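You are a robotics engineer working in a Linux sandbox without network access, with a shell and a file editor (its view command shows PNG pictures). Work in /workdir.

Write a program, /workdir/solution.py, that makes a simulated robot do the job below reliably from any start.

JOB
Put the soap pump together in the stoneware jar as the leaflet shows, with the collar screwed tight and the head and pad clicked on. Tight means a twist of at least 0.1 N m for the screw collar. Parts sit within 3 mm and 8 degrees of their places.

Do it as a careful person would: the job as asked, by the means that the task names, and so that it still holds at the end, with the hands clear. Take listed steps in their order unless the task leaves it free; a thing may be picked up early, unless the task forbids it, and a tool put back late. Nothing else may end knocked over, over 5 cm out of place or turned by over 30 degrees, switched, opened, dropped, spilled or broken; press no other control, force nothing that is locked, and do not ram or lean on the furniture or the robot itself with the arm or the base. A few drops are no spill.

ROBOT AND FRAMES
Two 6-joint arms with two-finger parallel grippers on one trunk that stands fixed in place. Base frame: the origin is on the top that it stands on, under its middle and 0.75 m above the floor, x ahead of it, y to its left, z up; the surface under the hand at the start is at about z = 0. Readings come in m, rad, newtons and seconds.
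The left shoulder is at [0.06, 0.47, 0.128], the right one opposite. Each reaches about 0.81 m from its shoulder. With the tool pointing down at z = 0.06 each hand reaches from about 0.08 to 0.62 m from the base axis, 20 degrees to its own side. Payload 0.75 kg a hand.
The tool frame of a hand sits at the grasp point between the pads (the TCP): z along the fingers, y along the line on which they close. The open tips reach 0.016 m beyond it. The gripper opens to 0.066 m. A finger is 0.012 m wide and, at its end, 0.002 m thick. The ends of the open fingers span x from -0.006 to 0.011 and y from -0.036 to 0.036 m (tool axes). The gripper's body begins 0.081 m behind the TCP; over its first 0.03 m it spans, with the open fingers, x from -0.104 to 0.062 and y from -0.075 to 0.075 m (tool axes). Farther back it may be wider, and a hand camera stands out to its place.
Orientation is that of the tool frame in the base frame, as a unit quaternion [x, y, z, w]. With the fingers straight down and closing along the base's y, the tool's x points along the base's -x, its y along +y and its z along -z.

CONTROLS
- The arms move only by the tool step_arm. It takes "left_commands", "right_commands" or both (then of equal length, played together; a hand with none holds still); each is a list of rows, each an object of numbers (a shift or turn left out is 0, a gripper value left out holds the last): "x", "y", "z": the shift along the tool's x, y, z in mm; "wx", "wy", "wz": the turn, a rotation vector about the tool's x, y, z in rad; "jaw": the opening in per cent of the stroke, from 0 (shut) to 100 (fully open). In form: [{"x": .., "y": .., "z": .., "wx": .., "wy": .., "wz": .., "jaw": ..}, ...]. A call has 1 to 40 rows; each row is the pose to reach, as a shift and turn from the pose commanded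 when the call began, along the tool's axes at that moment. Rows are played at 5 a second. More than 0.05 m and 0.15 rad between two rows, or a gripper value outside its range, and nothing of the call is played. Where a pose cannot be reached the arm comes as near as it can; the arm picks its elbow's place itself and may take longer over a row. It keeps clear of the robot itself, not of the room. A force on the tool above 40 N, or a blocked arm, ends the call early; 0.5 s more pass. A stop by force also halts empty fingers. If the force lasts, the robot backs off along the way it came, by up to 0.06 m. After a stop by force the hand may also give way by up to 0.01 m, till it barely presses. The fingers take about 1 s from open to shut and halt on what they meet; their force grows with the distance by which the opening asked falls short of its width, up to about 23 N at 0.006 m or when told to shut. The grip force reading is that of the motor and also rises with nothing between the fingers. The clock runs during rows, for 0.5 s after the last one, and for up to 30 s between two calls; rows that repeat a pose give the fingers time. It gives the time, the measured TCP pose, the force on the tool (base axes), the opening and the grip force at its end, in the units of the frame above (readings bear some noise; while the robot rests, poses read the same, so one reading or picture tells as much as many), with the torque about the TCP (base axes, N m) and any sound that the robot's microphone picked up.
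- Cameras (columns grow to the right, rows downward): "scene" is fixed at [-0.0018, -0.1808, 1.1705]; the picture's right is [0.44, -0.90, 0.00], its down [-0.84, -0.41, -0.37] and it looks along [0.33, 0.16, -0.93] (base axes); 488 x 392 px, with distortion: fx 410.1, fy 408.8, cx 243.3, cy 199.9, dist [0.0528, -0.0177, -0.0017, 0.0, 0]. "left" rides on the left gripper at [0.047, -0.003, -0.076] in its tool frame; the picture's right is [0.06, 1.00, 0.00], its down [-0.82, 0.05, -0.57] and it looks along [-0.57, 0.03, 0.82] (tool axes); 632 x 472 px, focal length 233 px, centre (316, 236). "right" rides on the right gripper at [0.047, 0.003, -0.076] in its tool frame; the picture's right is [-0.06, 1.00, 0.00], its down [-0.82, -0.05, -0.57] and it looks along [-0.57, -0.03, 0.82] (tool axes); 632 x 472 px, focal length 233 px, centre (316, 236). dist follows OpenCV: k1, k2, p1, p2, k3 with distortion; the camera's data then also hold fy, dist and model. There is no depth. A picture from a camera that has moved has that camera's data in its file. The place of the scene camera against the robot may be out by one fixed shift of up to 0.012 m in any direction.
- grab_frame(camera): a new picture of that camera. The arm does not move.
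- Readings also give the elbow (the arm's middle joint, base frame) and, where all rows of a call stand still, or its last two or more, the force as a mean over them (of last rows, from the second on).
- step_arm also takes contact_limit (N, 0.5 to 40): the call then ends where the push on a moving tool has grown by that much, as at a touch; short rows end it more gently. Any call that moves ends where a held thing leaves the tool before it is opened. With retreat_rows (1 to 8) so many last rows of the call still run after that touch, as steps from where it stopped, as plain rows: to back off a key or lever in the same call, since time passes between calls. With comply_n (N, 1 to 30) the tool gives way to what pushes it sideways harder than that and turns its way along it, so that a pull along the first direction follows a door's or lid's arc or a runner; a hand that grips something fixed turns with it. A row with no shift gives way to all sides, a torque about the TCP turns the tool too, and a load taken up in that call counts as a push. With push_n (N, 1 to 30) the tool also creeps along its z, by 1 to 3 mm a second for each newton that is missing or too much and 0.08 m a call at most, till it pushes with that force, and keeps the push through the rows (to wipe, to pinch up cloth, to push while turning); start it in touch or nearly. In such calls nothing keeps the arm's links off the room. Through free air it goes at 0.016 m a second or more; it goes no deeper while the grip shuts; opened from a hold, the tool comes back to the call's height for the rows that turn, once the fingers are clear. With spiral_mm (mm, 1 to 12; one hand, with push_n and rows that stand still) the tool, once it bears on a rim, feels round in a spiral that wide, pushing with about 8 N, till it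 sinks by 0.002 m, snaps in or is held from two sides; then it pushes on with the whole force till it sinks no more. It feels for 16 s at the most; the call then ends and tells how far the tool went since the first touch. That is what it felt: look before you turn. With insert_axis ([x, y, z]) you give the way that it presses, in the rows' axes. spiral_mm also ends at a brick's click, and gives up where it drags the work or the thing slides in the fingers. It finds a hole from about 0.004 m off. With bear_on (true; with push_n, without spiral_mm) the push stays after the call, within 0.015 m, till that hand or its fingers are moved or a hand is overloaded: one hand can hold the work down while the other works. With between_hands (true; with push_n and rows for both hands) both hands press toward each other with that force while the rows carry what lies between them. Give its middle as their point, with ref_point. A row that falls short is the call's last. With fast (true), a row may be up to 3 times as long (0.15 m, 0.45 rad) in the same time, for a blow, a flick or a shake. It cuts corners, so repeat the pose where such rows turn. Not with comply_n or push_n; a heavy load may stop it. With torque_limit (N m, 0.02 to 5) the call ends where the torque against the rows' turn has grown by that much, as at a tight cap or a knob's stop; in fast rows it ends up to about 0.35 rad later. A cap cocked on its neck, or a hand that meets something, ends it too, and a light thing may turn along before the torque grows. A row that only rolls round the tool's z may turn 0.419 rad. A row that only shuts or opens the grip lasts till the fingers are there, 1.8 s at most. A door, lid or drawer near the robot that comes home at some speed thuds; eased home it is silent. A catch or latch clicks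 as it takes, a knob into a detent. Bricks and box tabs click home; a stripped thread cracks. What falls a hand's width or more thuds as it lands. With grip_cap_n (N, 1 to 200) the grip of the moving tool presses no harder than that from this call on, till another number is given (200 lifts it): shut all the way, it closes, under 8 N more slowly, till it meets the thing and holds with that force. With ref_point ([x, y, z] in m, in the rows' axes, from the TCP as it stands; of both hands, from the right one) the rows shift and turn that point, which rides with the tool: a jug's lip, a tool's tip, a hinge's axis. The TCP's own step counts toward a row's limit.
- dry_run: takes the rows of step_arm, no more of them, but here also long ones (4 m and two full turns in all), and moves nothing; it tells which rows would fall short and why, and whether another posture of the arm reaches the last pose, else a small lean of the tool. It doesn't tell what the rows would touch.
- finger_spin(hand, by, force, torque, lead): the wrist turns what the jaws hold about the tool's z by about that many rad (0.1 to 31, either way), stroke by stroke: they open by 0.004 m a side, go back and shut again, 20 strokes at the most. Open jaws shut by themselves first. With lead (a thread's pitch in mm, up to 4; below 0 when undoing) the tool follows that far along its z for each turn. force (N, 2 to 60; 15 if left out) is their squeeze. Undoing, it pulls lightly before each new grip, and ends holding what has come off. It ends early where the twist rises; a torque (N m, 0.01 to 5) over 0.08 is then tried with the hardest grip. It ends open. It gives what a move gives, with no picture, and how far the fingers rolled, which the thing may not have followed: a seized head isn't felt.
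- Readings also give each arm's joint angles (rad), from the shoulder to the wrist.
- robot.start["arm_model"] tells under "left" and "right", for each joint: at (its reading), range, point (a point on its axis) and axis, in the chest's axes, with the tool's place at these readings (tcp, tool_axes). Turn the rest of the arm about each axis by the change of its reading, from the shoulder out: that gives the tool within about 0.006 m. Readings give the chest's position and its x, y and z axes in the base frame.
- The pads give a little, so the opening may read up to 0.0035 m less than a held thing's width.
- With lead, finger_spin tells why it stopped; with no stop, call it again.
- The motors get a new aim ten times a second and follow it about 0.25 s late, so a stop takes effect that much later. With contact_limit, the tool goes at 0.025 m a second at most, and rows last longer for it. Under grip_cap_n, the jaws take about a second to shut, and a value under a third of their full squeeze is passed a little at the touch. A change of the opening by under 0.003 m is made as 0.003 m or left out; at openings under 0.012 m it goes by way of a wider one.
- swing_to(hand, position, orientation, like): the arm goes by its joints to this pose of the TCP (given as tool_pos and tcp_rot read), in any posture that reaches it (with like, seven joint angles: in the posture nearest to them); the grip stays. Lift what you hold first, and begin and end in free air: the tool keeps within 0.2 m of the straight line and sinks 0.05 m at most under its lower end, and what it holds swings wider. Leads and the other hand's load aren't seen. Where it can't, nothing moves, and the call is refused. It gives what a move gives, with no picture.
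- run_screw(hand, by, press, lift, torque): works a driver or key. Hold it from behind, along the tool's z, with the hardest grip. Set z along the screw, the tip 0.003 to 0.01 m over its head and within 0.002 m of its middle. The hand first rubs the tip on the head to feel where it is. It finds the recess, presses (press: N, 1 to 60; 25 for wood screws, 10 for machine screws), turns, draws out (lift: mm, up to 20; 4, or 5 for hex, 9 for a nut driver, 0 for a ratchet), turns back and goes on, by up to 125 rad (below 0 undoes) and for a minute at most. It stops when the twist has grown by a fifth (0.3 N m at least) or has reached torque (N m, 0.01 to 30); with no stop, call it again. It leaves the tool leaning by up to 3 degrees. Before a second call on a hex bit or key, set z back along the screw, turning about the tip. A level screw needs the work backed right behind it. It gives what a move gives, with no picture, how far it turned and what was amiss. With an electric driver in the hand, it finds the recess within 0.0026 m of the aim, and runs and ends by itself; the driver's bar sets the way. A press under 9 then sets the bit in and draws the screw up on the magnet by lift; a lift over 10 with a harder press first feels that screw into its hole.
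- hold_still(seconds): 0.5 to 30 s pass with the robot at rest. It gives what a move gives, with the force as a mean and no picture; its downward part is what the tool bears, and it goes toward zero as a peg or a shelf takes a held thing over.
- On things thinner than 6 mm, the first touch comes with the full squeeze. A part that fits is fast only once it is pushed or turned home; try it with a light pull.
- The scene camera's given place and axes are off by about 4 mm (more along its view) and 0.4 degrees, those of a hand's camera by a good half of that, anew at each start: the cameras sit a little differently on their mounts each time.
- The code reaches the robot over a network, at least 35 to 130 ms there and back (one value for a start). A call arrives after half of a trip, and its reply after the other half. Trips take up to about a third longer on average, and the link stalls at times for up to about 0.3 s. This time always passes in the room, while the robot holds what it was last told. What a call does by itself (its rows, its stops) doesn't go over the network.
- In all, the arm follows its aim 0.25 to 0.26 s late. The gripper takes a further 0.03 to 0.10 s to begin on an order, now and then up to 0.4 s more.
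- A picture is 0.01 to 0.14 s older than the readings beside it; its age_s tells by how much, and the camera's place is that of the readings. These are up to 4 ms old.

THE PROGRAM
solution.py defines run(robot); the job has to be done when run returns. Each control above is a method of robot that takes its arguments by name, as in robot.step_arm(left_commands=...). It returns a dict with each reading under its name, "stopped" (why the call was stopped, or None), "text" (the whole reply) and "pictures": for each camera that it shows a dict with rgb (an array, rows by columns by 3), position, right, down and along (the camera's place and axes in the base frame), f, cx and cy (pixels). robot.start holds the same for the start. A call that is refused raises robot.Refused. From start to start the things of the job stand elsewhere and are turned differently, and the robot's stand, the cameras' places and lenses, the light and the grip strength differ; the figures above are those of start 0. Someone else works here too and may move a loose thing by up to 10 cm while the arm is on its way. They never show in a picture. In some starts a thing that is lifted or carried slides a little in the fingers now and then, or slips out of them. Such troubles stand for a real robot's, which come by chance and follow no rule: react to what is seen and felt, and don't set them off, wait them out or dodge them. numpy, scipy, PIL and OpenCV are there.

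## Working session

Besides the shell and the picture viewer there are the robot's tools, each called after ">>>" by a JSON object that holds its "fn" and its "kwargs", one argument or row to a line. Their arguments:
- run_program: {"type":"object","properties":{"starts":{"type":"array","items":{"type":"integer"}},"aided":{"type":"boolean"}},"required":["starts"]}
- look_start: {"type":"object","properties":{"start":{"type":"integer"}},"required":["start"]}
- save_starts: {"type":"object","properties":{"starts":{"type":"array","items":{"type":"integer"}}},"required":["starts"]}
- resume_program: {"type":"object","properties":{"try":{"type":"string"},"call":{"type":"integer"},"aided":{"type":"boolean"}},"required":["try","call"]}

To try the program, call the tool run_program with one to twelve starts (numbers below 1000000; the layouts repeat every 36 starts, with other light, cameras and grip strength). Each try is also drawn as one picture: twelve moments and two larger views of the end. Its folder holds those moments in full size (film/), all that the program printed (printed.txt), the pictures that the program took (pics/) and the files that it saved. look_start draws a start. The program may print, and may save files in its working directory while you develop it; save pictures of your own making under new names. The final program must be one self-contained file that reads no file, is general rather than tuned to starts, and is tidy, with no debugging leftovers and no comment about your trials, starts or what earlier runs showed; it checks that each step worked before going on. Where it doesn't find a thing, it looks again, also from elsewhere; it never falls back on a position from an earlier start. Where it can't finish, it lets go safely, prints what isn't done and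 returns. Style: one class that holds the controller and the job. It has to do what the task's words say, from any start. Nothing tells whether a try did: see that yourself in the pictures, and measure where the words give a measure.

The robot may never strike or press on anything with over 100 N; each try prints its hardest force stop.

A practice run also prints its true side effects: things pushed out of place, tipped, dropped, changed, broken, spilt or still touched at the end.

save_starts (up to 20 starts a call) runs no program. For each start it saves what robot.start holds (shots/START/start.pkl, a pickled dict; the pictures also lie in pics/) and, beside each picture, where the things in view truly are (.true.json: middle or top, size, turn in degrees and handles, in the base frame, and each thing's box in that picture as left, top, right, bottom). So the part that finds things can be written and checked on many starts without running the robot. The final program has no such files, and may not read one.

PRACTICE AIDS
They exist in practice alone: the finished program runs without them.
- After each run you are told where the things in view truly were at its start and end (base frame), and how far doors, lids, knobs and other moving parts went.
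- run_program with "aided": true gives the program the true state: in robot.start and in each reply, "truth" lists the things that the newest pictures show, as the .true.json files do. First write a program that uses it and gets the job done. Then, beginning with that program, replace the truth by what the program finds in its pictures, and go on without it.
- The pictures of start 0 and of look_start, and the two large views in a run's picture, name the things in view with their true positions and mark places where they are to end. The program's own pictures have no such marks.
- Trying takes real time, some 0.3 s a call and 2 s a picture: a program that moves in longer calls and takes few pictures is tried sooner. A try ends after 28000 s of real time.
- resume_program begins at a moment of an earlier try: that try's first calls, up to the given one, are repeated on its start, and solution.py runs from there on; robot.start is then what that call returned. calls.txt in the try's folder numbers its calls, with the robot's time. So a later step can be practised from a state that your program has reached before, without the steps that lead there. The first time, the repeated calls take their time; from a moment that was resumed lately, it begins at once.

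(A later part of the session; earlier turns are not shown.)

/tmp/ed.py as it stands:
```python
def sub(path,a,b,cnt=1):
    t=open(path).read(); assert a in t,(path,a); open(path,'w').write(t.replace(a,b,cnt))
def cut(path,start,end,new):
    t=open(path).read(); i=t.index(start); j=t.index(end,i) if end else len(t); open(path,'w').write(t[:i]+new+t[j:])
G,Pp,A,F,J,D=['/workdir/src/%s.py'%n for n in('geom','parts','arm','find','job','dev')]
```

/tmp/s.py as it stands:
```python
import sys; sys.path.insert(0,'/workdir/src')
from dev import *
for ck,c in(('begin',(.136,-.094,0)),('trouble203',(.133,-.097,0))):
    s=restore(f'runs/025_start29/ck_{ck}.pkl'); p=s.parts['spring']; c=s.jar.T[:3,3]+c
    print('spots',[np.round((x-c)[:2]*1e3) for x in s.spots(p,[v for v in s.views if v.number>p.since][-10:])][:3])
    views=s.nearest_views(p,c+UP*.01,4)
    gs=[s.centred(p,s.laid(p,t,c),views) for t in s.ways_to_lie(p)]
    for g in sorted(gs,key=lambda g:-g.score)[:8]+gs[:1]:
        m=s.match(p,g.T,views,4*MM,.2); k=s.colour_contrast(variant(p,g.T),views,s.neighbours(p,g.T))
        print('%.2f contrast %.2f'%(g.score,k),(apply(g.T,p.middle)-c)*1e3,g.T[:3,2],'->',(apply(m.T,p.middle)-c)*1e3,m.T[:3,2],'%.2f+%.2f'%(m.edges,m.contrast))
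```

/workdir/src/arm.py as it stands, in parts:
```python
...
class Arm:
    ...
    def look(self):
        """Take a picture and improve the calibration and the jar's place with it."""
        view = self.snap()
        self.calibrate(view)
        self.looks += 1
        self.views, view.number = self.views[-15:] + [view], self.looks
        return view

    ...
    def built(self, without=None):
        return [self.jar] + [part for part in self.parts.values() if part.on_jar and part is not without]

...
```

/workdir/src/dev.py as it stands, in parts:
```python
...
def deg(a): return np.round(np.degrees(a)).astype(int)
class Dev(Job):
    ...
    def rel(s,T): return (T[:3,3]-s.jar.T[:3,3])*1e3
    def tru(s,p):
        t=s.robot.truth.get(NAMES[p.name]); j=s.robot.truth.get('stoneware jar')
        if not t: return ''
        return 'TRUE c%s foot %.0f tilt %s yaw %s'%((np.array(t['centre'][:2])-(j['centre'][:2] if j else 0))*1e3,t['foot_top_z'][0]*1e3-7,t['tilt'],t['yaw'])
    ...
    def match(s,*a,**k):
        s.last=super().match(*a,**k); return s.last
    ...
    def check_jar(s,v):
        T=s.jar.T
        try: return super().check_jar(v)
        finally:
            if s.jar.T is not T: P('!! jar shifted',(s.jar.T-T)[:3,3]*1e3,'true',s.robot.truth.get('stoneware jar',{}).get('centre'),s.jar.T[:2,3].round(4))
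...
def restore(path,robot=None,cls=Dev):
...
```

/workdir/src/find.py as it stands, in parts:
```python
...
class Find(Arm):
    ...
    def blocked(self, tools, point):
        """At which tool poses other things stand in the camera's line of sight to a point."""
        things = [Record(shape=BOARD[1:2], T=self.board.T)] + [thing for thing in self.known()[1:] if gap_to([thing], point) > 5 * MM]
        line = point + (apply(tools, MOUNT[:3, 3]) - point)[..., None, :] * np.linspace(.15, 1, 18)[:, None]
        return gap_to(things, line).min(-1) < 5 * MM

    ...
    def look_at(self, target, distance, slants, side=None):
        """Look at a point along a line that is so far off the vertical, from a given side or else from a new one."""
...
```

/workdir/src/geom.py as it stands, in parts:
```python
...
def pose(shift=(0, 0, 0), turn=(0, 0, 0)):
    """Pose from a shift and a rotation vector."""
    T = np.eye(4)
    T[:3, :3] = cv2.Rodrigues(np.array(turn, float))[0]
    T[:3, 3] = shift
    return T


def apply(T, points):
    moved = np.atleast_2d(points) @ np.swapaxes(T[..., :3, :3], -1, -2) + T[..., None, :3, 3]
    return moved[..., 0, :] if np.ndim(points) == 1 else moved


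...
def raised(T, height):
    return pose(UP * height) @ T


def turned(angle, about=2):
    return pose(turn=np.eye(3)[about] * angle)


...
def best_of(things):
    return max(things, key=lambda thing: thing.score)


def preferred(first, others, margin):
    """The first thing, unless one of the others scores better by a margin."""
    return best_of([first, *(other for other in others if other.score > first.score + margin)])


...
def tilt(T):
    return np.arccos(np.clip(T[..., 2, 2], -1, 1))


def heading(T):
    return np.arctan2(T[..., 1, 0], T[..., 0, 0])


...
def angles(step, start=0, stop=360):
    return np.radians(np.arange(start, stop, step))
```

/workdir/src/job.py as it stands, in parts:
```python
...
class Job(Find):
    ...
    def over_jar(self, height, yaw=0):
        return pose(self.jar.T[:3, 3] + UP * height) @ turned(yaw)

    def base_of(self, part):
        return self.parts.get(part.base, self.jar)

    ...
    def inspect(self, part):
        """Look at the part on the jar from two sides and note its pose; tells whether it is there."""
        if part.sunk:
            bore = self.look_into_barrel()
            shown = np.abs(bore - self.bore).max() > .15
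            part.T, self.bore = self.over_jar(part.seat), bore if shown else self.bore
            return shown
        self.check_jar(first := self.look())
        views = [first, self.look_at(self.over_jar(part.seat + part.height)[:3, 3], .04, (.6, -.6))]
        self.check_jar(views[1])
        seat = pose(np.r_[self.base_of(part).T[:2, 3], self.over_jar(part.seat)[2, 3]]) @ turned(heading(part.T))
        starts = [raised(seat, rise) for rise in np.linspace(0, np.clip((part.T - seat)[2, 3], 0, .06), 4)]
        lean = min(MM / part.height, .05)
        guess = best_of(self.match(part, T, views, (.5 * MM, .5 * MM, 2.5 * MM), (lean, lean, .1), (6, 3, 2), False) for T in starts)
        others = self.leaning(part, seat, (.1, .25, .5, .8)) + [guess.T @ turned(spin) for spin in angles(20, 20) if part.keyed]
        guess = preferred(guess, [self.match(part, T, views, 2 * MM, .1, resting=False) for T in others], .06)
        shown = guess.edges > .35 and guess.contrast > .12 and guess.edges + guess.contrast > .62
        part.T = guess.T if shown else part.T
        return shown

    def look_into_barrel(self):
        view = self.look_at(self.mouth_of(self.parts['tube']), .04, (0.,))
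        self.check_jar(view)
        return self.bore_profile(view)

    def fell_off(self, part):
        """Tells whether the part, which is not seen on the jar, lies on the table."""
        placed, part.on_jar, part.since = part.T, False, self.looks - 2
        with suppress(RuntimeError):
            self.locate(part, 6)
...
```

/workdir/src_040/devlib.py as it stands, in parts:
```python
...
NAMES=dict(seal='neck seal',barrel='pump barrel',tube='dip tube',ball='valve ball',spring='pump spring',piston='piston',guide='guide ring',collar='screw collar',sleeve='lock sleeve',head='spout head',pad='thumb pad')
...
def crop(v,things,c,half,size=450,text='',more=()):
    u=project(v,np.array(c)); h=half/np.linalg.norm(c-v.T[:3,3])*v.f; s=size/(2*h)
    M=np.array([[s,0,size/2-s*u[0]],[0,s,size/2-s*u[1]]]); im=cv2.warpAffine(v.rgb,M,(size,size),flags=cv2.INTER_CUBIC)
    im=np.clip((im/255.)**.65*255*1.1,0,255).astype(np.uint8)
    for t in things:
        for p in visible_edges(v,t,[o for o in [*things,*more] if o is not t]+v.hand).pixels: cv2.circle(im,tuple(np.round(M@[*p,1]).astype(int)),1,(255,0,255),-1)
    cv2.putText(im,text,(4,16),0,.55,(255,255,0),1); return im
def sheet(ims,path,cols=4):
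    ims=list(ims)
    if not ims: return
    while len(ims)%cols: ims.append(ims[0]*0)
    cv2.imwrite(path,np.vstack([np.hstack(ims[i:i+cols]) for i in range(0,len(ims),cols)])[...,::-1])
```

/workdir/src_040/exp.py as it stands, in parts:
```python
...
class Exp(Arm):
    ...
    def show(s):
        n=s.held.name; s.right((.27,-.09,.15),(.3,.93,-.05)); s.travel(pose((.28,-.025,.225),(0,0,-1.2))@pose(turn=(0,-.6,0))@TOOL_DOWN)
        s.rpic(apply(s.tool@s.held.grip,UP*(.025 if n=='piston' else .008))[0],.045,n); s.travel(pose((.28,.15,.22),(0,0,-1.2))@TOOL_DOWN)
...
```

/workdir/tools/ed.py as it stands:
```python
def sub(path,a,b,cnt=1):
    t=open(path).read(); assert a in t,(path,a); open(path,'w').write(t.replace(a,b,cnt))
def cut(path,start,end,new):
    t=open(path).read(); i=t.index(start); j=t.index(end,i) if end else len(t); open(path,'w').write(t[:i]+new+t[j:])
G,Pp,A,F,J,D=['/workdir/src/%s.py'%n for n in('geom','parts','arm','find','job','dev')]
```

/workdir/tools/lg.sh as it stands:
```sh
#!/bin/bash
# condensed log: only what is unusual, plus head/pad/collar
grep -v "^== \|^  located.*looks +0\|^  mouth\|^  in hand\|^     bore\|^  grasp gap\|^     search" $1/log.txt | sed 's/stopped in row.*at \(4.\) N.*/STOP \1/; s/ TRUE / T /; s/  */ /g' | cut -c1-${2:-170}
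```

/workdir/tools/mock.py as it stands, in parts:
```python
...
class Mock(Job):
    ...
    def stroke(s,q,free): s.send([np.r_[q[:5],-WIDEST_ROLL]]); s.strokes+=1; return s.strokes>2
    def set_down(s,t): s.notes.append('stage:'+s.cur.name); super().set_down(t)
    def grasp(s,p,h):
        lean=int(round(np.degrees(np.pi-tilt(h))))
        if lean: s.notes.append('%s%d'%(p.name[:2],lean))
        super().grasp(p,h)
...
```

```bash
cd /workdir; bash tools/lg.sh runs/041_start19 200 | grep -v "confirm .* True" | sed -n '/>> ball/,$p' | grep -v "stroke\|plan"
```

```text
>> ball call 121 t=305 real 500
 led (-1.6 0.2) (-1.3 -0.0) 1/1
 inspect ball True T c[ 1. -1.] foot 76 tilt 48 yaw -30.0
>> spring call 140 t=351 real 562
 led (0.1 -1.8) (0.2 -0.6) 2/3 8/8 10/11
 inspect spring True T c[ 1. -1.] foot 81 tilt 1 yaw -26.0
>> piston call 159 t=402 real 646
 led (0.5 0.9) (-1.0 -0.3) (-0.3 1.5) (0.3 0.9) (-0.0 0.8) (0.8 0.1) 3/2 8/7
 inspect piston True [ -0.3 -0.8 116. ] tilt 1 yaw 0.76+0.57 n214 T c[ 0. -1.] foot 115 tilt 0 yaw -100.0
 press piston call 182
 187.0@2 181.0@2 177.5@3 173.9@2 172.3@10 172.2@16 183.4@-3
 inspect piston True [ 0.4 -1. 110. ] tilt 1 yaw 0.78+0.60 n162 T c[ 1. -1.] foot 109 tilt 1 yaw -100.0
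>> guide call 192 t=483 real 765
 led (0.5 0.3) (0.0 1.1) (0.8 -0.3) (0.3 -0.2) 4/4 9/9 14/14 21/19 26/24 29/29 33/34 39/39 45/44 48/48
 inspect guide True [ 0.8 -0.1 121.4] tilt 0 yaw 0.72+0.75 n289 T c[ 1. -1.] foot 121 tilt 0 yaw -155.0
>> collar call 220 t=544 real 877
 led (1.2 -0.4) (0.2 0.6) 4/4 8/9 14/14 19/19 24/24 28/29 34/34 38/39 43/44 48/49 54/54 56/57
 inspect collar True [ 0.4 -0.9 114.1] tilt 4 yaw 0.80+0.52 n298 T c[0. 0.] foot 113 tilt 3 yaw -70.0
 screw collar call 249
 inspect collar True [ -0. -0.1 105.8] tilt 0 yaw 0.78+0.44 n261 T c[0. 0.] foot 105 tilt 0 yaw 100.0
>> sleeve call 329 t=719 real 1399
 label 180 0.87
 front 180 T -91.0
 led (0.5 1.5) (-0.0 0.4) 3/4 8/9 14/14 19/19 25/24 28/29
 inspect sleeve True [ -0.4 -0.4 140.7] tilt 0 yaw 43 0.72+0.53 n213 T c[4. 4.] foot 140 tilt 0 yaw 133.0
 turn_to_front sleeve call 353
 label 180 0.88
 front 180 T -91.0
 inspect sleeve True [ -0.1 -0.2 140.2] tilt 1 yaw -179 0.69+0.51 n188 T c[-6. 0.] foot 140 tilt 0 yaw -89.0
>> head call 372 t=831 real 1581
 led (0.2 0.4) (-0.6 -0.8) (-0.6 0.5) (-0.4 0.5) (-0.4 -0.5) (-0.0 -0.2) 3/4 6/9 8/11 8/14 12@7N 12@-2N
 inspect head True [ -0. -1.4 160.5] tilt 2 yaw 119 0.63+0.55 n425 T c[-9. 16.] foot 161 tilt 1 yaw -151.0
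 turn_to_front head call 401
 label 180 0.86
 front 180 T -91.0
 inspect head True [ 0.4 -0.9 161.6] tilt 2 yaw -180 0.63+0.59 n333 T c[-20. -1.] foot 161 tilt 1 yaw -90.0
 press head call 417
 [427 step_arm] ['heard: snap']
 205.7@3 196.7@3 196.3@3 197.9@-2 189.8@4 189.3@8 188.5@11 187.2@12 184.7@16 182.7@24 203.0@-3
 inspect head True [ -0.1 -0.7 154.6] tilt 1 yaw -179 0.63+0.56 n407 T c[-19. 0.] foot 154 tilt 0 yaw -90.0
>> sleeve call 431 t=973 real 1900
 inspect sleeve True [ -0.5 -0.4 141.2] tilt 2 yaw -131 0.79+0.59 n60 T c[-6. 0.] foot 140 tilt 0 yaw -89.0
 turn_to_front sleeve call 435
 label 180 0.88
 front 180 T -91.0
 inspect sleeve True [ -0.5 -0.1 139.6] tilt 4 yaw 135 0.74+0.68 n96 T c[-5. 4.] foot 140 tilt 0 yaw -138.0
 turn_to_front sleeve call 449
 label 180 0.87
 front 180 T -90.0
 inspect sleeve True [ 0.2 0.2 140.6] tilt 1 yaw -176 0.68+0.61 n98 T c[-5. 1.] foot 140 tilt 0 yaw -96.0
>> head call 463 t=1072 real 2060
 inspect head True [ -0.5 0.2 154.6] tilt 2 yaw 162 0.56+0.55 n442 T c[-19. 5.] foot 152 tilt 3 yaw -105.0
 turn_to_front head call 467
 label 180 0.88
 front 180 T -90.0
 inspect head True [ -0.1 -0. 154.4] tilt 3 yaw 179 0.58+0.47 n340 T c[-20. -1.] foot 152 tilt 3 yaw -87.0
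>> pad call 481 t=1127 real 2131
 led (-1.0 0.0) (-0.8 -0.4) (-0.8 -0.0) (-0.8 0.2) (1.2 -0.8) (-0.7 0.4) 2/3
 inspect pad True [ -1.4 -0.6 184. ] tilt 2 yaw 0.70+0.48 n285 T c[-2. -1.] foot 182 tilt 2 yaw -130.0
 press pad call 503
 [512 step_arm] ['heard: snap']
 204.7@3 196.7@2 195.4@2 195.1@6 195.0@8 194.7@13 194.6@17 194.2@23 193.0@28 212.5@-4
 inspect pad True [ -0.6 -0.1 182.1] tilt 0 yaw 0.74+0.62 n254 T c[-1. 0.] foot 181 tilt 0 yaw -130.0
FINAL seal c[ 1. -1.] foot 110 tilt 0 yaw 3.0 | barrel c[0. 0.] foot 62 tilt 0 yaw -100.0 | tube c[ 0. -1.] foot 15 tilt 1 yaw -88.0 | ball c[0. 0.] foot 74 tilt 125 yaw -52.0 | spring c[0. 0.] foot 8
end call 517 real 2284 cpu 84 {'swing_to': 3, 'step_arm': 2111, 'grab_frame': 58}
```

```bash
cd /workdir; export OMP_NUM_THREADS=1 OPENBLAS_NUM_THREADS=1; cat > /tmp/t4.py <<'EOF'
import sys,glob; sys.path.insert(0,'/workdir/src')
from dev import *
ims=[]
for f in ['041_start19','041_start48']:
    s=restore('/workdir/runs/%s/ck_sleeve.pkl'%f); p=s.parts['sleeve']
    for v in s.views[-12:]:
        ims.append(crop(v,[p] if v in s.views[-2:] else [],apply(p.T,UP*.012),.04,260,'%s %d'%(f[4:11],v.number),s.built()))
    views=s.views[-2:]; seat=pose(np.r_[s.base_of(p).T[:2,3],s.over_jar(p.seat)[2,3]]); print(s.tru(p),(seat-s.jar.T)[:2,3]*1e3)
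    for h in range(150,215,8):
        g=s.match(p,seat@turned(np.radians(h)),views,(.5*MM,.5*MM,2.5*MM),(.05,.05,.1),(6,3,2),False); print(h,deg(heading(g.T))%360,'%.2f %.2f n%d'%(g.edges,g.contrast,g.seen),s.rel(g.T),deg(tilt(g.T)))
sheet(ims,'/workdir/view/a.png',6)
EOF
sed -i 's/if v in s.views\[-2:\]/if v.number>s.looks-2/' /tmp/t4.py; python /tmp/t4.py
```

```text
TRUE c[-5.  1.] foot 140 tilt 0 yaw -96.0 [-0.  -0.5]
150 155 0.69 0.52 n82 [  0.3   0.1 140.4] 2
158 163 0.70 0.56 n83 [  0.4   0.1 140.7] 2
166 173 0.72 0.64 n91 [  0.3   0.2 140.7] 2
174 173 0.74 0.64 n92 [  0.3   0.1 140.8] 1
182 184 0.69 0.61 n98 [  0.3   0.1 140.7] 0
190 193 0.59 0.57 n112 [  0.5  -0.1 140.8] 3
198 201 0.56 0.55 n107 [  0.4  -0.1 140.9] 3
206 213 0.57 0.56 n98 [  0.2  -0.1 140.9] 2
214 213 0.57 0.55 n99 [  0.2  -0.1 140.9] 2
TRUE c[-6.  1.] foot 140 tilt 0 yaw -88.0 [-0.6 -0.1]
150 154 0.50 0.48 n81 [  0.    0.9 140.4] 2
158 161 0.55 0.50 n86 [ -0.    1.1 140.2] 2
166 173 0.53 0.59 n93 [ -0.2   1.1 140.1] 1
174 180 0.61 0.62 n101 [  0.    0.9 140.5] 0
182 180 0.59 0.60 n104 [  0.3   0.9 140.7] 3
190 191 0.51 0.59 n99 [  0.1   0.8 140.6] 2
198 191 0.50 0.58 n101 [  0.1   0.7 140.7] 2
206 207 0.47 0.57 n114 [ -0.1   0.6 140.8] 3
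214 222 0.48 0.55 n111 [ -0.    0.6 140.9] 2
```

View /workdir/view/a.png

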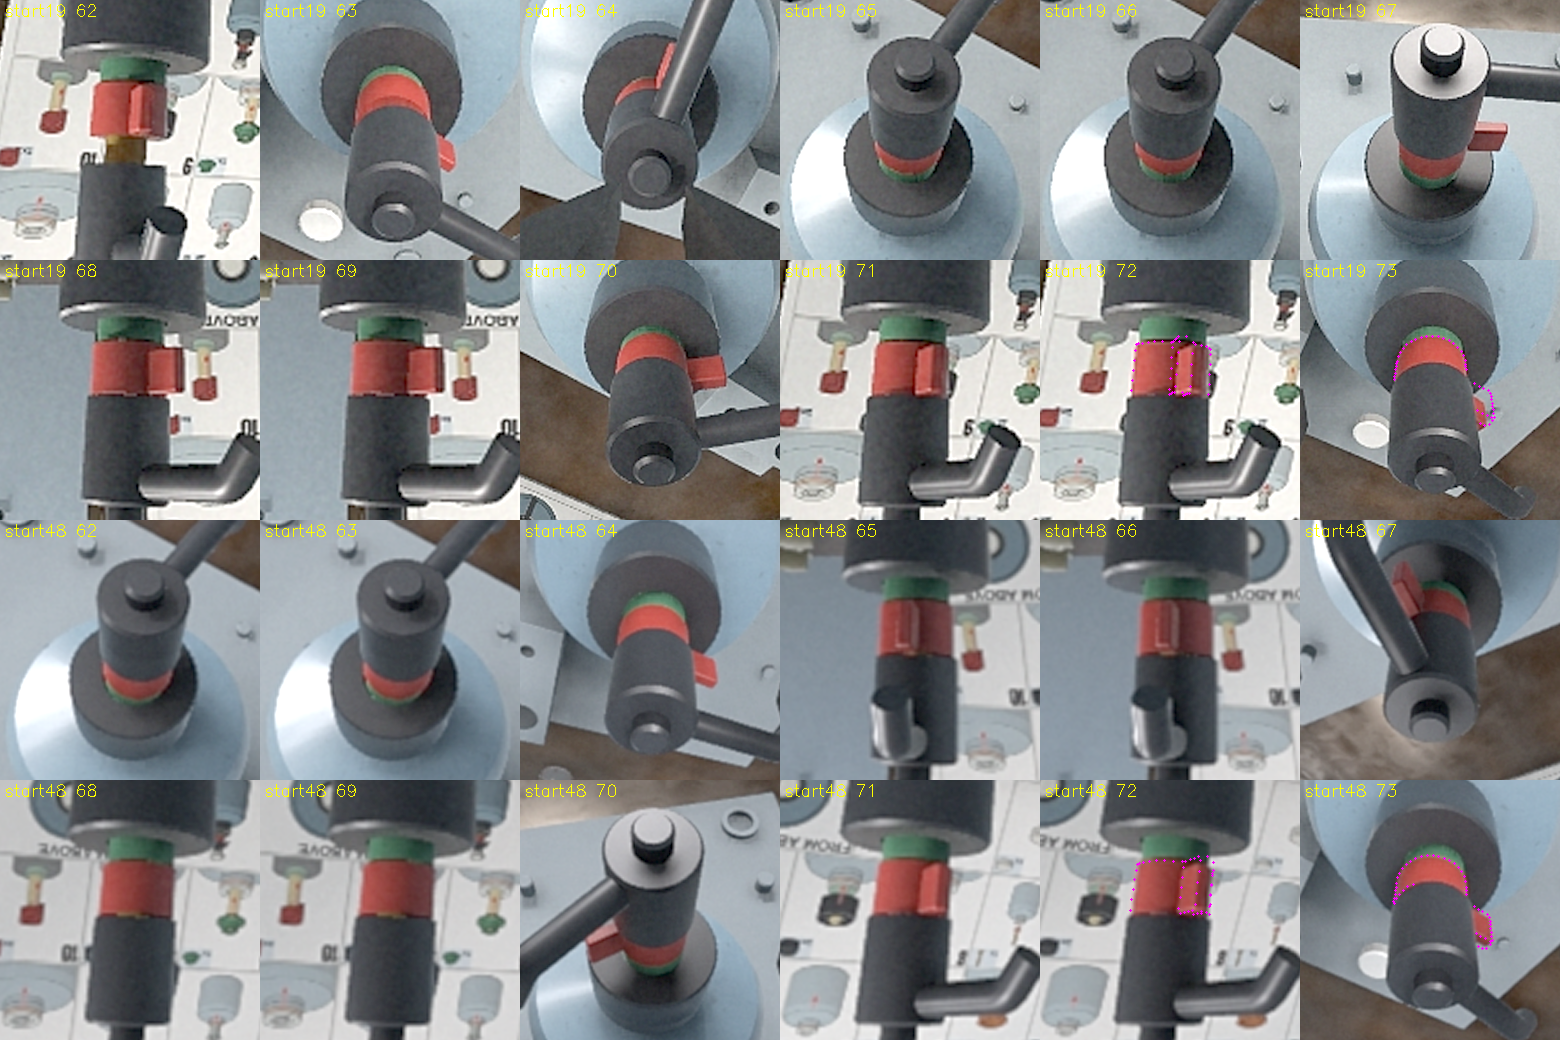

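```bash
cd /workdir; export OMP_NUM_THREADS=1 OPENBLAS_NUM_THREADS=1; cat > /tmp/e5.py <<'EOF'
import sys; sys.path.insert(0,'tools')
from ed import *
cut(J,"        self.check_jar(first := self.look())","    def look_into_barrel",'''        self.check_jar(first := self.look())
        side = apply(turned(heading(part.T) + self.random.choice((-.8, .8))), np.eye(3)[0])[:2] if part.keyed else None
        self.check_jar(second := self.look_at(self.over_jar(part.seat + part.height)[:3, 3], .04, (.6, -.6), side))
        guess = self.fit_on_jar(part, [first, second])
        shown = guess.edges > .35 and guess.contrast > .12 and guess.edges + guess.contrast > .62
        part.T = guess.T if shown else part.T
        return shown

    def fit_on_jar(self, part, views):
        """The best fit of the part at any height over its seat; a tab or spout is sought all round, where the most edges show."""
        def fitted(T):
            lean = min(MM / part.height, .05)
            return self.match(part, T, views, (.5 * MM, .5 * MM, 2.5 * MM), (lean, lean, .1), (6, 3, 2), False)

        seat = pose(np.r_[self.base_of(part).T[:2, 3], self.over_jar(part.seat)[2, 3]]) @ turned(heading(part.T))
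        guess = best_of(fitted(raised(seat, rise)) for rise in np.linspace(0, np.clip((part.T - seat)[2, 3], 0, .06), 4))
        if part.keyed:
            return max((fitted(guess.T @ turned(spin)) for spin in angles(8)), key=lambda guess: (guess.edges - .35) * guess.seen)
        leaning = [self.match(part, T, views, 2 * MM, .1, resting=False) for T in self.leaning(part, seat, (.1, .25, .5, .8))]
        return preferred(guess, leaning, .06)

''')
EOF
python /tmp/e5.py; cat > /tmp/t4.py <<'EOF'
import sys,glob; sys.path.insert(0,'/workdir/src')
from dev import *
for f in sorted(glob.glob('/workdir/runs/0[2-4]*/ck_sleeve.pkl')+glob.glob('/workdir/runs/0[2-4]*/ck_head.pkl')+glob.glob('/workdir/runs/0[2-4]*/ck_piston.pkl')):
    if f<'/workdir/runs/026': continue
    s=restore(f); p=s.parts[f.split('ck_')[1][:-4]]; t=time.time(); g=s.fit_on_jar(p,s.views[-2:])
    print(f[14:],deg(heading(g.T))%360,'was',deg(heading(p.T))%360,'true',(s.robot.truth[NAMES[p.name]]['yaw']+270)%360,'%.2f %.2f n%d'%(g.edges,g.contrast,g.seen),s.rel(g.T),deg(tilt(g.T)),'%.1fs'%(time.time()-t))
for f in glob.glob('/workdir/runs/031_start51/ck_trouble*.pkl'):
    s=restore(f); p=s.parts['piston']
    if p.on_jar: g=s.fit_on_jar(p,s.views[-2:]); print(f[14:],'%.2f %.2f n%d'%(g.edges,g.contrast,g.seen),s.rel(g.T),deg(tilt(g.T)),s.tru(p))
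EOF
python /tmp/t4.py
```

```text
026_start5/ck_head.pkl 321 was 321 true 320.0 0.45 0.38 n394 [ -0.4  -1.8 154.9] 1 2.0s
026_start5/ck_piston.pkl 0 was 0 true 179.0 0.59 0.44 n166 [  1.   -0.6 109.1] 2 0.9s
026_start5/ck_sleeve.pkl 313 was 313 true 313.0 0.63 0.52 n194 [ -0.4  -0.5 140.1] 2 1.4s
027_start39/ck_head.pkl 180 was 180 true 179.0 0.61 0.60 n455 [  0.7   0.8 154.3] 2 1.9s
027_start39/ck_piston.pkl 40 was 40 true 222.0 0.78 0.50 n170 [ -0.1  -0.4 110.5] 2 0.9s
027_start39/ck_sleeve.pkl 176 was 176 true 177.0 0.75 0.53 n96 [  1.4   0.8 141. ] 4 1.5s
027_start58/ck_piston.pkl 330 was 330 true 151.0 0.66 0.41 n163 [ -0.7   0.  109.3] 1 0.9s
029_start58/ck_head.pkl 181 was 181 true 180.0 0.45 0.55 n443 [ -0.5   1.1 154. ] 1 1.9s
029_start58/ck_sleeve.pkl 184 was 180 true 182.0 0.53 0.46 n109 [ -0.1   0.2 141. ] 3 1.5s
031_start36/ck_head.pkl 173 was 173 true 173.0 0.53 0.44 n436 [ -0.3  -0.3 154.5] 3 1.8s
031_start36/ck_piston.pkl 10 was 10 true 190.0 0.69 0.51 n161 [ -1.2  -0.4 109.9] 1 0.8s
031_start36/ck_sleeve.pkl 172 was 172 true 173.0 0.68 0.59 n116 [ -1.2  -0.2 141.6] 3 1.5s
031_start48/ck_piston.pkl 310 was 310 true 130.0 0.70 0.42 n162 [ -0.    0.3 109.6] 1 0.9s
031_start50/ck_piston.pkl 320 was 320 true 140.0 0.72 0.37 n163 [ -0.7  -0.5 109.6] 1 0.9s
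031_start50/ck_sleeve.pkl 172 was 172 true 171.0 0.63 0.57 n218 [ -0.    0.3 140.9] 2 1.5s
031_start51/ck_piston.pkl 0 was 0 true 181.0 0.69 0.47 n170 [ -0.4   0.5 109.9] 1 0.9s
041_start19/ck_head.pkl 178 was 179 true 183.0 0.59 0.46 n341 [ -0.1   0.  154.5] 3 1.4s
041_start19/ck_piston.pkl 350 was 350 true 170.0 0.78 0.60 n163 [  0.4  -1.  110. ] 1 0.8s
041_start19/ck_sleeve.pkl 173 was 184 true 174.0 0.74 0.64 n90 [  0.3   0.2 140.7] 1 1.4s
041_start48/ck_head.pkl 180 was 180 true 180.0 0.60 0.35 n300 [ -0.2   0.1 154.6] 3 1.6s
041_start48/ck_piston.pkl 350 was 350 true 170.0 0.69 0.58 n161 [ -0.6   0.2 109.6] 1 0.9s
041_start48/ck_sleeve.pkl 180 was 180 true 182.0 0.62 0.62 n101 [  0.1   0.8 140.6] 0 1.5s
031_start51/ck_trouble485.pkl 0.51 0.25 n158 [ -1.7   2.3 119.9] 45 TRUE c[  9. -20.] foot 111 tilt 54 yaw -96.0
031_start51/ck_trouble545.pkl 0.44 0.21 n76 [ -0.2   3.  110.9] 10 TRUE c[ 11. -19.] foot 110 tilt 55 yaw -106.0
031_start51/ck_trouble388.pkl 0.41 0.44 n85 [ -2.1  -1.7 110.6] 10 TRUE c[  8. -13.] foot 108 tilt 36 yaw -93.0
031_start51/ck_trouble591.pkl 0.37 0.35 n199 [ -2.9   1.1 114.1] 32 TRUE c[ 10. -19.] foot 110 tilt 56 yaw -114.0
031_start51/ck_trouble441.pkl 0.36 0.27 n198 [  2.1  -1.  108.5] 2 TRUE c[ 11. -15.] foot 109 tilt 43 yaw -91.0
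031_start51/ck_trouble256.pkl 0.59 0.21 n81 [ -1.    0.5 109.4] 0 TRUE c[ 3. -4.] foot 107 tilt 11 yaw -90.0
031_start51/ck_trouble313.pkl 0.52 0.25 n79 [  3.1   1.8 111.7] 15 TRUE c[  5. -14.] foot 108 tilt 34 yaw -101.0
031_start51/ck_trouble307.pkl 0.51 0.34 n164 [ -1.6   0.6 110.5] 0 TRUE c[  5. -14.] foot 108 tilt 34 yaw -101.0
```

```bash
cd /workdir; export OMP_NUM_THREADS=1 OPENBLAS_NUM_THREADS=1; python - <<'EOF'
import sys; sys.path.insert(0,'tools')
from ed import *
sub('/workdir/tools/mock.py',"    def set_down(s,t):","    def blocked(s,t,p):\n        r=super().blocked(t,p)\n        if t.ndim==2 and r: s.notes.append('HID:'+s.cur.name)\n        return r\n    def set_down(s,t):")
sub(D,"    def grasp(s,p,h):","    def blocked(s,t,p):\n        r=super().blocked(t,p)\n        if t.ndim==2 and r: P('  hidden at hover')\n        return r\n    def grasp(s,p,h):")
EOF
(timeout 570 python tools/mock.py 0 18 > /tmp/m0.txt 2>&1 &  timeout 570 python tools/mock.py 18 36 > /tmp/m1.txt 2>&1; wait); cat /tmp/m0.txt /tmp/m1.txt | cut -c1-200 | sed 's/rows.*[0-9]s //' | grep "HID\|!!\|FAIL\|Error"; cat /tmp/m0.txt /tmp/m1.txt | wc -l
```

```text
4  ba15 HID:spring sp45 co45 he75
21 ['ball'] ba30 HID:spring sp60 sl15 he45
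36
```

>>> {"fn": "run_program", "kwargs": {
  "starts": [4,21,6,13],
  "aided": true
}}

```text
start 4: the program ran to its end; ended at 2006 s after 1082 calls; force stops 0; side effects: none; picture: runs/042_start4/film.png
truly, at the start (base frame, m): neck seal middle [0.265, 0.325, 0.013], turned -90.0 degrees; pump barrel middle [0.435, 0.33, 0.039], turned -90.0 degrees; dip tube middle [0.435, 0.27, 0.04], turned -90.0 degrees; valve ball middle [0.212, 0.237, 0.007], turned 124.0 degrees; pump spring middle [0.208, 0.015, 0.009], turned -92.0 degrees; piston middle [0.265, 0.005, 0.038], turned -90.0 degrees; guide ring middle [0.265, 0.255, 0.017], turned -90.0 degrees; lock sleeve middle [0.21, 0.138, 0.007], turned -50.0 degrees; screw collar middle [0.504, 0.074, 0.019], turned 68.0 degrees; spout head middle [0.512, 0.173, 0.01], turned 19.0 degrees; thumb pad middle [0.34, 0.325, 0.013], turned -90.0 degrees; bottle cap middle [0.3, -0.33, 0.081], turned -85.0 degrees; bottle cap middle [0.39, -0.335, 0.081], turned -95.0 degrees; white spray button middle [0.399, 0.446, 0.109], slid to -0.0 (shut 0.0, open 0.005); spray hood middle [0.399, 0.446, 0.106], turned -25.0 degrees; blue spray button middle [0.461, 0.436, 0.124], slid to -0.0 (shut 0.0, open 0.005)
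truly, at the end (base frame, m): neck seal middle [0.383, 0.166, 0.123], turned -43.0 degrees; pump barrel middle [0.383, 0.166, 0.101], turned 162.0 degrees; pump spring middle [0.383, 0.165, 0.102], turned -133.0 degrees; piston middle [0.263, -0.002, 0.022], turned -168.0 degrees; guide ring middle [0.268, 0.007, 0.026], turned -28.0 degrees; lock sleeve middle [0.182, 0.122, 0.007], turned -75.0 degrees; screw collar middle [0.506, 0.073, 0.019], turned 69.0 degrees; spout head middle [0.545, 0.152, 0.017], turned 52.0 degrees; thumb pad middle [0.34, 0.324, 0.013], turned -90.0 degrees; blue spray button middle [0.461, 0.436, 0.124], slid to -0.0 (shut 0.0, open 0.005); white spray button middle [0.399, 0.446, 0.109], slid to -0.0 (shut 0.0, open 0.005); spray top middle [0.461, 0.436, 0.061], turned 20.0 degrees; stoneware jar middle [0.383, 0.166, 0.066], turned -93.0 degrees; spray top middle [0.399, 0.446, 0.053], turned -25.0 degrees; tall spray bottle middle [0.461, 0.436, 0.053], turned 20.0 degrees; parts board middle [0.36, 0.169, 0.022], turned -90.0 degrees
truly, parts that move: white spray button slides from 0 (shut) to 5 (open) mm: -0 at the start, -0 to -0 on the way, -0 at the end; blue spray button slides from 0 (shut) to 5 (open) mm: -0 at the start, -0 to -0 on the way, -0 at the end; soap pump slides from 0 (shut) to 11 (open) mm: -0 at the start, -0 to -0 on the way, -0 at the end; pump swivel turns from 0 (shut) to 360 (open) degrees: 0 at the start, 0 to 0 on the way, 0 at the end
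Trying again, as the spring would not go in.
Trying again, as the piston fell off.
Trying again, as the piston fell off.
Trying again, as the piston fell off.
Trying again, as the piston fell off.
Trying again, as the piston would not go in.
Trying again, as the guide would not go in.
Trying again, as the guide would not go in.
Trying again, as the piston fell off.
Trying again, as the piston fell off.
Trying again, as the piston would not go in.
Trying again, as the piston would not go in.
Trying again, as the piston would not go in.

start 21: the program ran to its end; ended at 1285 s after 624 calls; force stops 0; side effects: none; picture: runs/042_start21/film.png
truly, at the start (base frame, m): neck seal middle [0.215, 0.325, 0.013], turned -90.0 degrees; pump barrel middle [0.385, 0.33, 0.039], turned -90.0 degrees; dip tube middle [0.385, 0.27, 0.04], turned -90.0 degrees; pump spring middle [0.16, -0.026, 0.009], turned 114.0 degrees; piston middle [0.215, 0.005, 0.038], turned -90.0 degrees; guide ring middle [0.194, 0.194, 0.017], turned -88.0 degrees; lock sleeve middle [0.168, 0.14, 0.011], turned -97.0 degrees; screw collar middle [0.303, 0.04, 0.021], turned 35.0 degrees; spout head middle [0.384, 0.016, 0.019], turned -54.0 degrees; thumb pad middle [0.29, 0.325, 0.013], turned -90.0 degrees; blue spray button middle [0.411, 0.436, 0.124], slid to -0.0 (shut 0.0, open 0.005); white spray button middle [0.349, 0.446, 0.109], slid to -0.0 (shut 0.0, open 0.005); spray hood middle [0.349, 0.446, 0.106], turned -25.0 degrees; spray top middle [0.411, 0.436, 0.061], turned 20.0 degrees; spray top middle [0.349, 0.446, 0.053], turned -25.0 degrees; soap pump middle [0.512, 0.451, 0.163], slid to -0.0 (shut 0.0, open 0.011)
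truly, at the end (base frame, m): guide ring middle [0.331, 0.168, 0.137], turned -48.0 degrees; lock sleeve middle [0.325, 0.168, 0.154], turned -91.0 degrees; screw collar middle [0.33, 0.169, 0.126], turned -168.0 degrees; spout head middle [0.312, 0.168, 0.178], turned -90.0 degrees; thumb pad middle [0.331, 0.168, 0.194], turned -70.0 degrees; stoneware jar middle [0.33, 0.169, 0.066], turned -90.0 degrees; bottle cap middle [0.34, -0.335, 0.081], turned -95.0 degrees; bottle cap middle [0.25, -0.33, 0.081], turned -85.0 degrees; parts board middle [0.31, 0.169, 0.022], turned -90.0 degrees; medium travel bottle middle [0.34, -0.335, 0.043], turned -95.0 degrees; medium travel bottle middle [0.25, -0.33, 0.043], turned -85.0 degrees; spray top middle [0.349, 0.446, 0.053], turned -25.0 degrees; soap pump middle [0.512, 0.451, 0.163], slid to -0.0 (shut 0.0, open 0.011); funnel middle [0.445, -0.32, 0.038], turned 110.0 degrees; tall spray bottle middle [0.411, 0.436, 0.053], turned 20.0 degrees; slim spray bottle middle [0.349, 0.446, 0.045], turned -25.0 degrees
truly, parts that move: blue spray button slides from 0 (shut) to 5 (open) mm: -0 at the start, -0 to -0 on the way, -0 at the end; white spray button slides from 0 (shut) to 5 (open) mm: -0 at the start, -0 to -0 on the way, -0 at the end; soap pump slides from 0 (shut) to 11 (open) mm: -0 at the start, -0 to -0 on the way, -0 at the end; pump swivel turns from 0 (shut) to 360 (open) degrees: 0 at the start, 0 to 0 on the way, 0 at the end
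Trying again, as the spring would not go in.
Trying again, as the spring would not go in.
The soap pump is put together.

start 6: the program ran to its end; ended at 1082 s after 478 calls; force stops 0; side effects: none; picture: runs/042_start6/film.png
truly, at the start (base frame, m): neck seal middle [0.215, 0.325, 0.013], turned -90.0 degrees; pump barrel middle [0.385, 0.33, 0.039], turned -90.0 degrees; dip tube middle [0.385, 0.27, 0.04], turned -90.0 degrees; valve ball middle [0.236, 0.204, 0.014], turned -164.0 degrees; pump spring middle [0.434, 0.095, 0.021], turned -13.0 degrees; piston middle [0.215, 0.005, 0.038], turned -90.0 degrees; guide ring middle [0.157, 0.19, 0.01], turned -55.0 degrees; lock sleeve middle [0.164, 0.255, 0.01], turned 89.0 degrees; screw collar middle [0.411, 0.01, 0.021], turned 152.0 degrees; spout head middle [0.455, 0.152, 0.012], turned -115.0 degrees; thumb pad middle [0.29, 0.325, 0.013], turned -90.0 degrees; white spray button middle [0.349, 0.446, 0.109], slid to -0.0 (shut 0.0, open 0.005); spray hood middle [0.349, 0.446, 0.106], turned -25.0 degrees; blue spray button middle [0.411, 0.436, 0.124], slid to -0.0 (shut 0.0, open 0.005); bottle cap middle [0.34, -0.335, 0.081], turned -95.0 degrees; spray top middle [0.349, 0.446, 0.053], turned -25.0 degrees
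truly, at the end (base frame, m): guide ring middle [0.33, 0.169, 0.137], turned -76.0 degrees; lock sleeve middle [0.325, 0.17, 0.154], turned -96.0 degrees; screw collar middle [0.331, 0.169, 0.126], turned 57.0 degrees; spout head middle [0.311, 0.172, 0.178], turned -96.0 degrees; thumb pad middle [0.33, 0.17, 0.194], turned -116.0 degrees; stoneware jar middle [0.331, 0.169, 0.066], turned -97.0 degrees; bottle cap middle [0.34, -0.335, 0.081], turned -95.0 degrees; bottle cap middle [0.25, -0.33, 0.081], turned -85.0 degrees; parts board middle [0.31, 0.17, 0.022], turned -90.0 degrees; blue spray button middle [0.411, 0.436, 0.124], slid to -0.0 (shut 0.0, open 0.005); white spray button middle [0.349, 0.446, 0.109], slid to -0.0 (shut 0.0, open 0.005); spray hood middle [0.349, 0.446, 0.106], turned -25.0 degrees; medium travel bottle middle [0.34, -0.335, 0.043], turned -95.0 degrees; spray top middle [0.411, 0.436, 0.061], turned 20.0 degrees; medium travel bottle middle [0.25, -0.33, 0.043], turned -85.0 degrees; spray top middle [0.349, 0.446, 0.053], turned -25.0 degrees
truly, parts that move: white spray button slides from 0 (shut) to 5 (open) mm: -0 at the start, -0 to -0 on the way, -0 at the end; blue spray button slides from 0 (shut) to 5 (open) mm: -0 at the start, -0 to -0 on the way, -0 at the end; soap pump slides from 0 (shut) to 11 (open) mm: -0 at the start, -0 to -0 on the way, -0 at the end; pump swivel turns from 0 (shut) to 360 (open) degrees: 0 at the start, 0 to 0 on the way, 0 at the end
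The soap pump is put together.

start 13: the program ran to its end; ended at 1057 s after 484 calls; force stops 0; side effects: none; picture: runs/042_start13/film.png
truly, at the start (base frame, m): neck seal middle [0.265, 0.325, 0.013], turned -90.0 degrees; pump barrel middle [0.435, 0.33, 0.039], turned -90.0 degrees; dip tube middle [0.435, 0.27, 0.04], turned -90.0 degrees; valve ball middle [0.268, 0.221, 0.014], turned -161.0 degrees; pump spring middle [0.519, 0.153, 0.009], turned 102.0 degrees; piston middle [0.265, 0.005, 0.038], turned -90.0 degrees; guide ring middle [0.282, 0.261, 0.017], turned -77.0 degrees; lock sleeve middle [0.226, 0.217, 0.014], turned -107.0 degrees; screw collar middle [0.448, 0.039, 0.021], turned -4.0 degrees; spout head middle [0.493, 0.298, 0.014], turned -52.0 degrees; thumb pad middle [0.34, 0.325, 0.013], turned -90.0 degrees; white spray button middle [0.399, 0.446, 0.109], slid to -0.0 (shut 0.0, open 0.005); spray hood middle [0.399, 0.446, 0.106], turned -25.0 degrees; bottle cap middle [0.3, -0.33, 0.081], turned -85.0 degrees; blue spray button middle [0.461, 0.436, 0.124], slid to -0.0 (shut 0.0, open 0.005); bottle cap middle [0.39, -0.335, 0.081], turned -95.0 degrees
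truly, at the end (base frame, m): guide ring middle [0.382, 0.169, 0.137], turned -78.0 degrees; lock sleeve middle [0.376, 0.169, 0.154], turned -91.0 degrees; screw collar middle [0.381, 0.17, 0.126], turned 163.0 degrees; spout head middle [0.363, 0.169, 0.178], turned -90.0 degrees; thumb pad middle [0.382, 0.169, 0.194], turned -21.0 degrees; stoneware jar middle [0.381, 0.17, 0.066], turned -91.0 degrees; bottle cap middle [0.3, -0.33, 0.081], turned -85.0 degrees; parts board middle [0.36, 0.17, 0.022], turned -90.0 degrees; bottle cap middle [0.39, -0.335, 0.081], turned -95.0 degrees; medium travel bottle middle [0.3, -0.33, 0.043], turned -85.0 degrees; blue spray button middle [0.461, 0.436, 0.124], slid to -0.0 (shut 0.0, open 0.005); medium travel bottle middle [0.39, -0.335, 0.043], turned -95.0 degrees; white spray button middle [0.399, 0.446, 0.109], slid to -0.0 (shut 0.0, open 0.005); spray top middle [0.461, 0.436, 0.061], turned 20.0 degrees; spray top middle [0.399, 0.446, 0.053], turned -25.0 degrees; soap pump middle [0.562, 0.451, 0.163], slid to -0.0 (shut 0.0, open 0.011)
truly, parts that move: white spray button slides from 0 (shut) to 5 (open) mm: -0 at the start, -0 to -0 on the way, -0 at the end; blue spray button slides from 0 (shut) to 5 (open) mm: -0 at the start, -0 to -0 on the way, -0 at the end; soap pump slides from 0 (shut) to 11 (open) mm: -0 at the start, -0 to -0 on the way, -0 at the end; pump swivel turns from 0 (shut) to 360 (open) degrees: 0 at the start, 0 to 0 on the way, 0 at the end
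The soap pump is put together.
```

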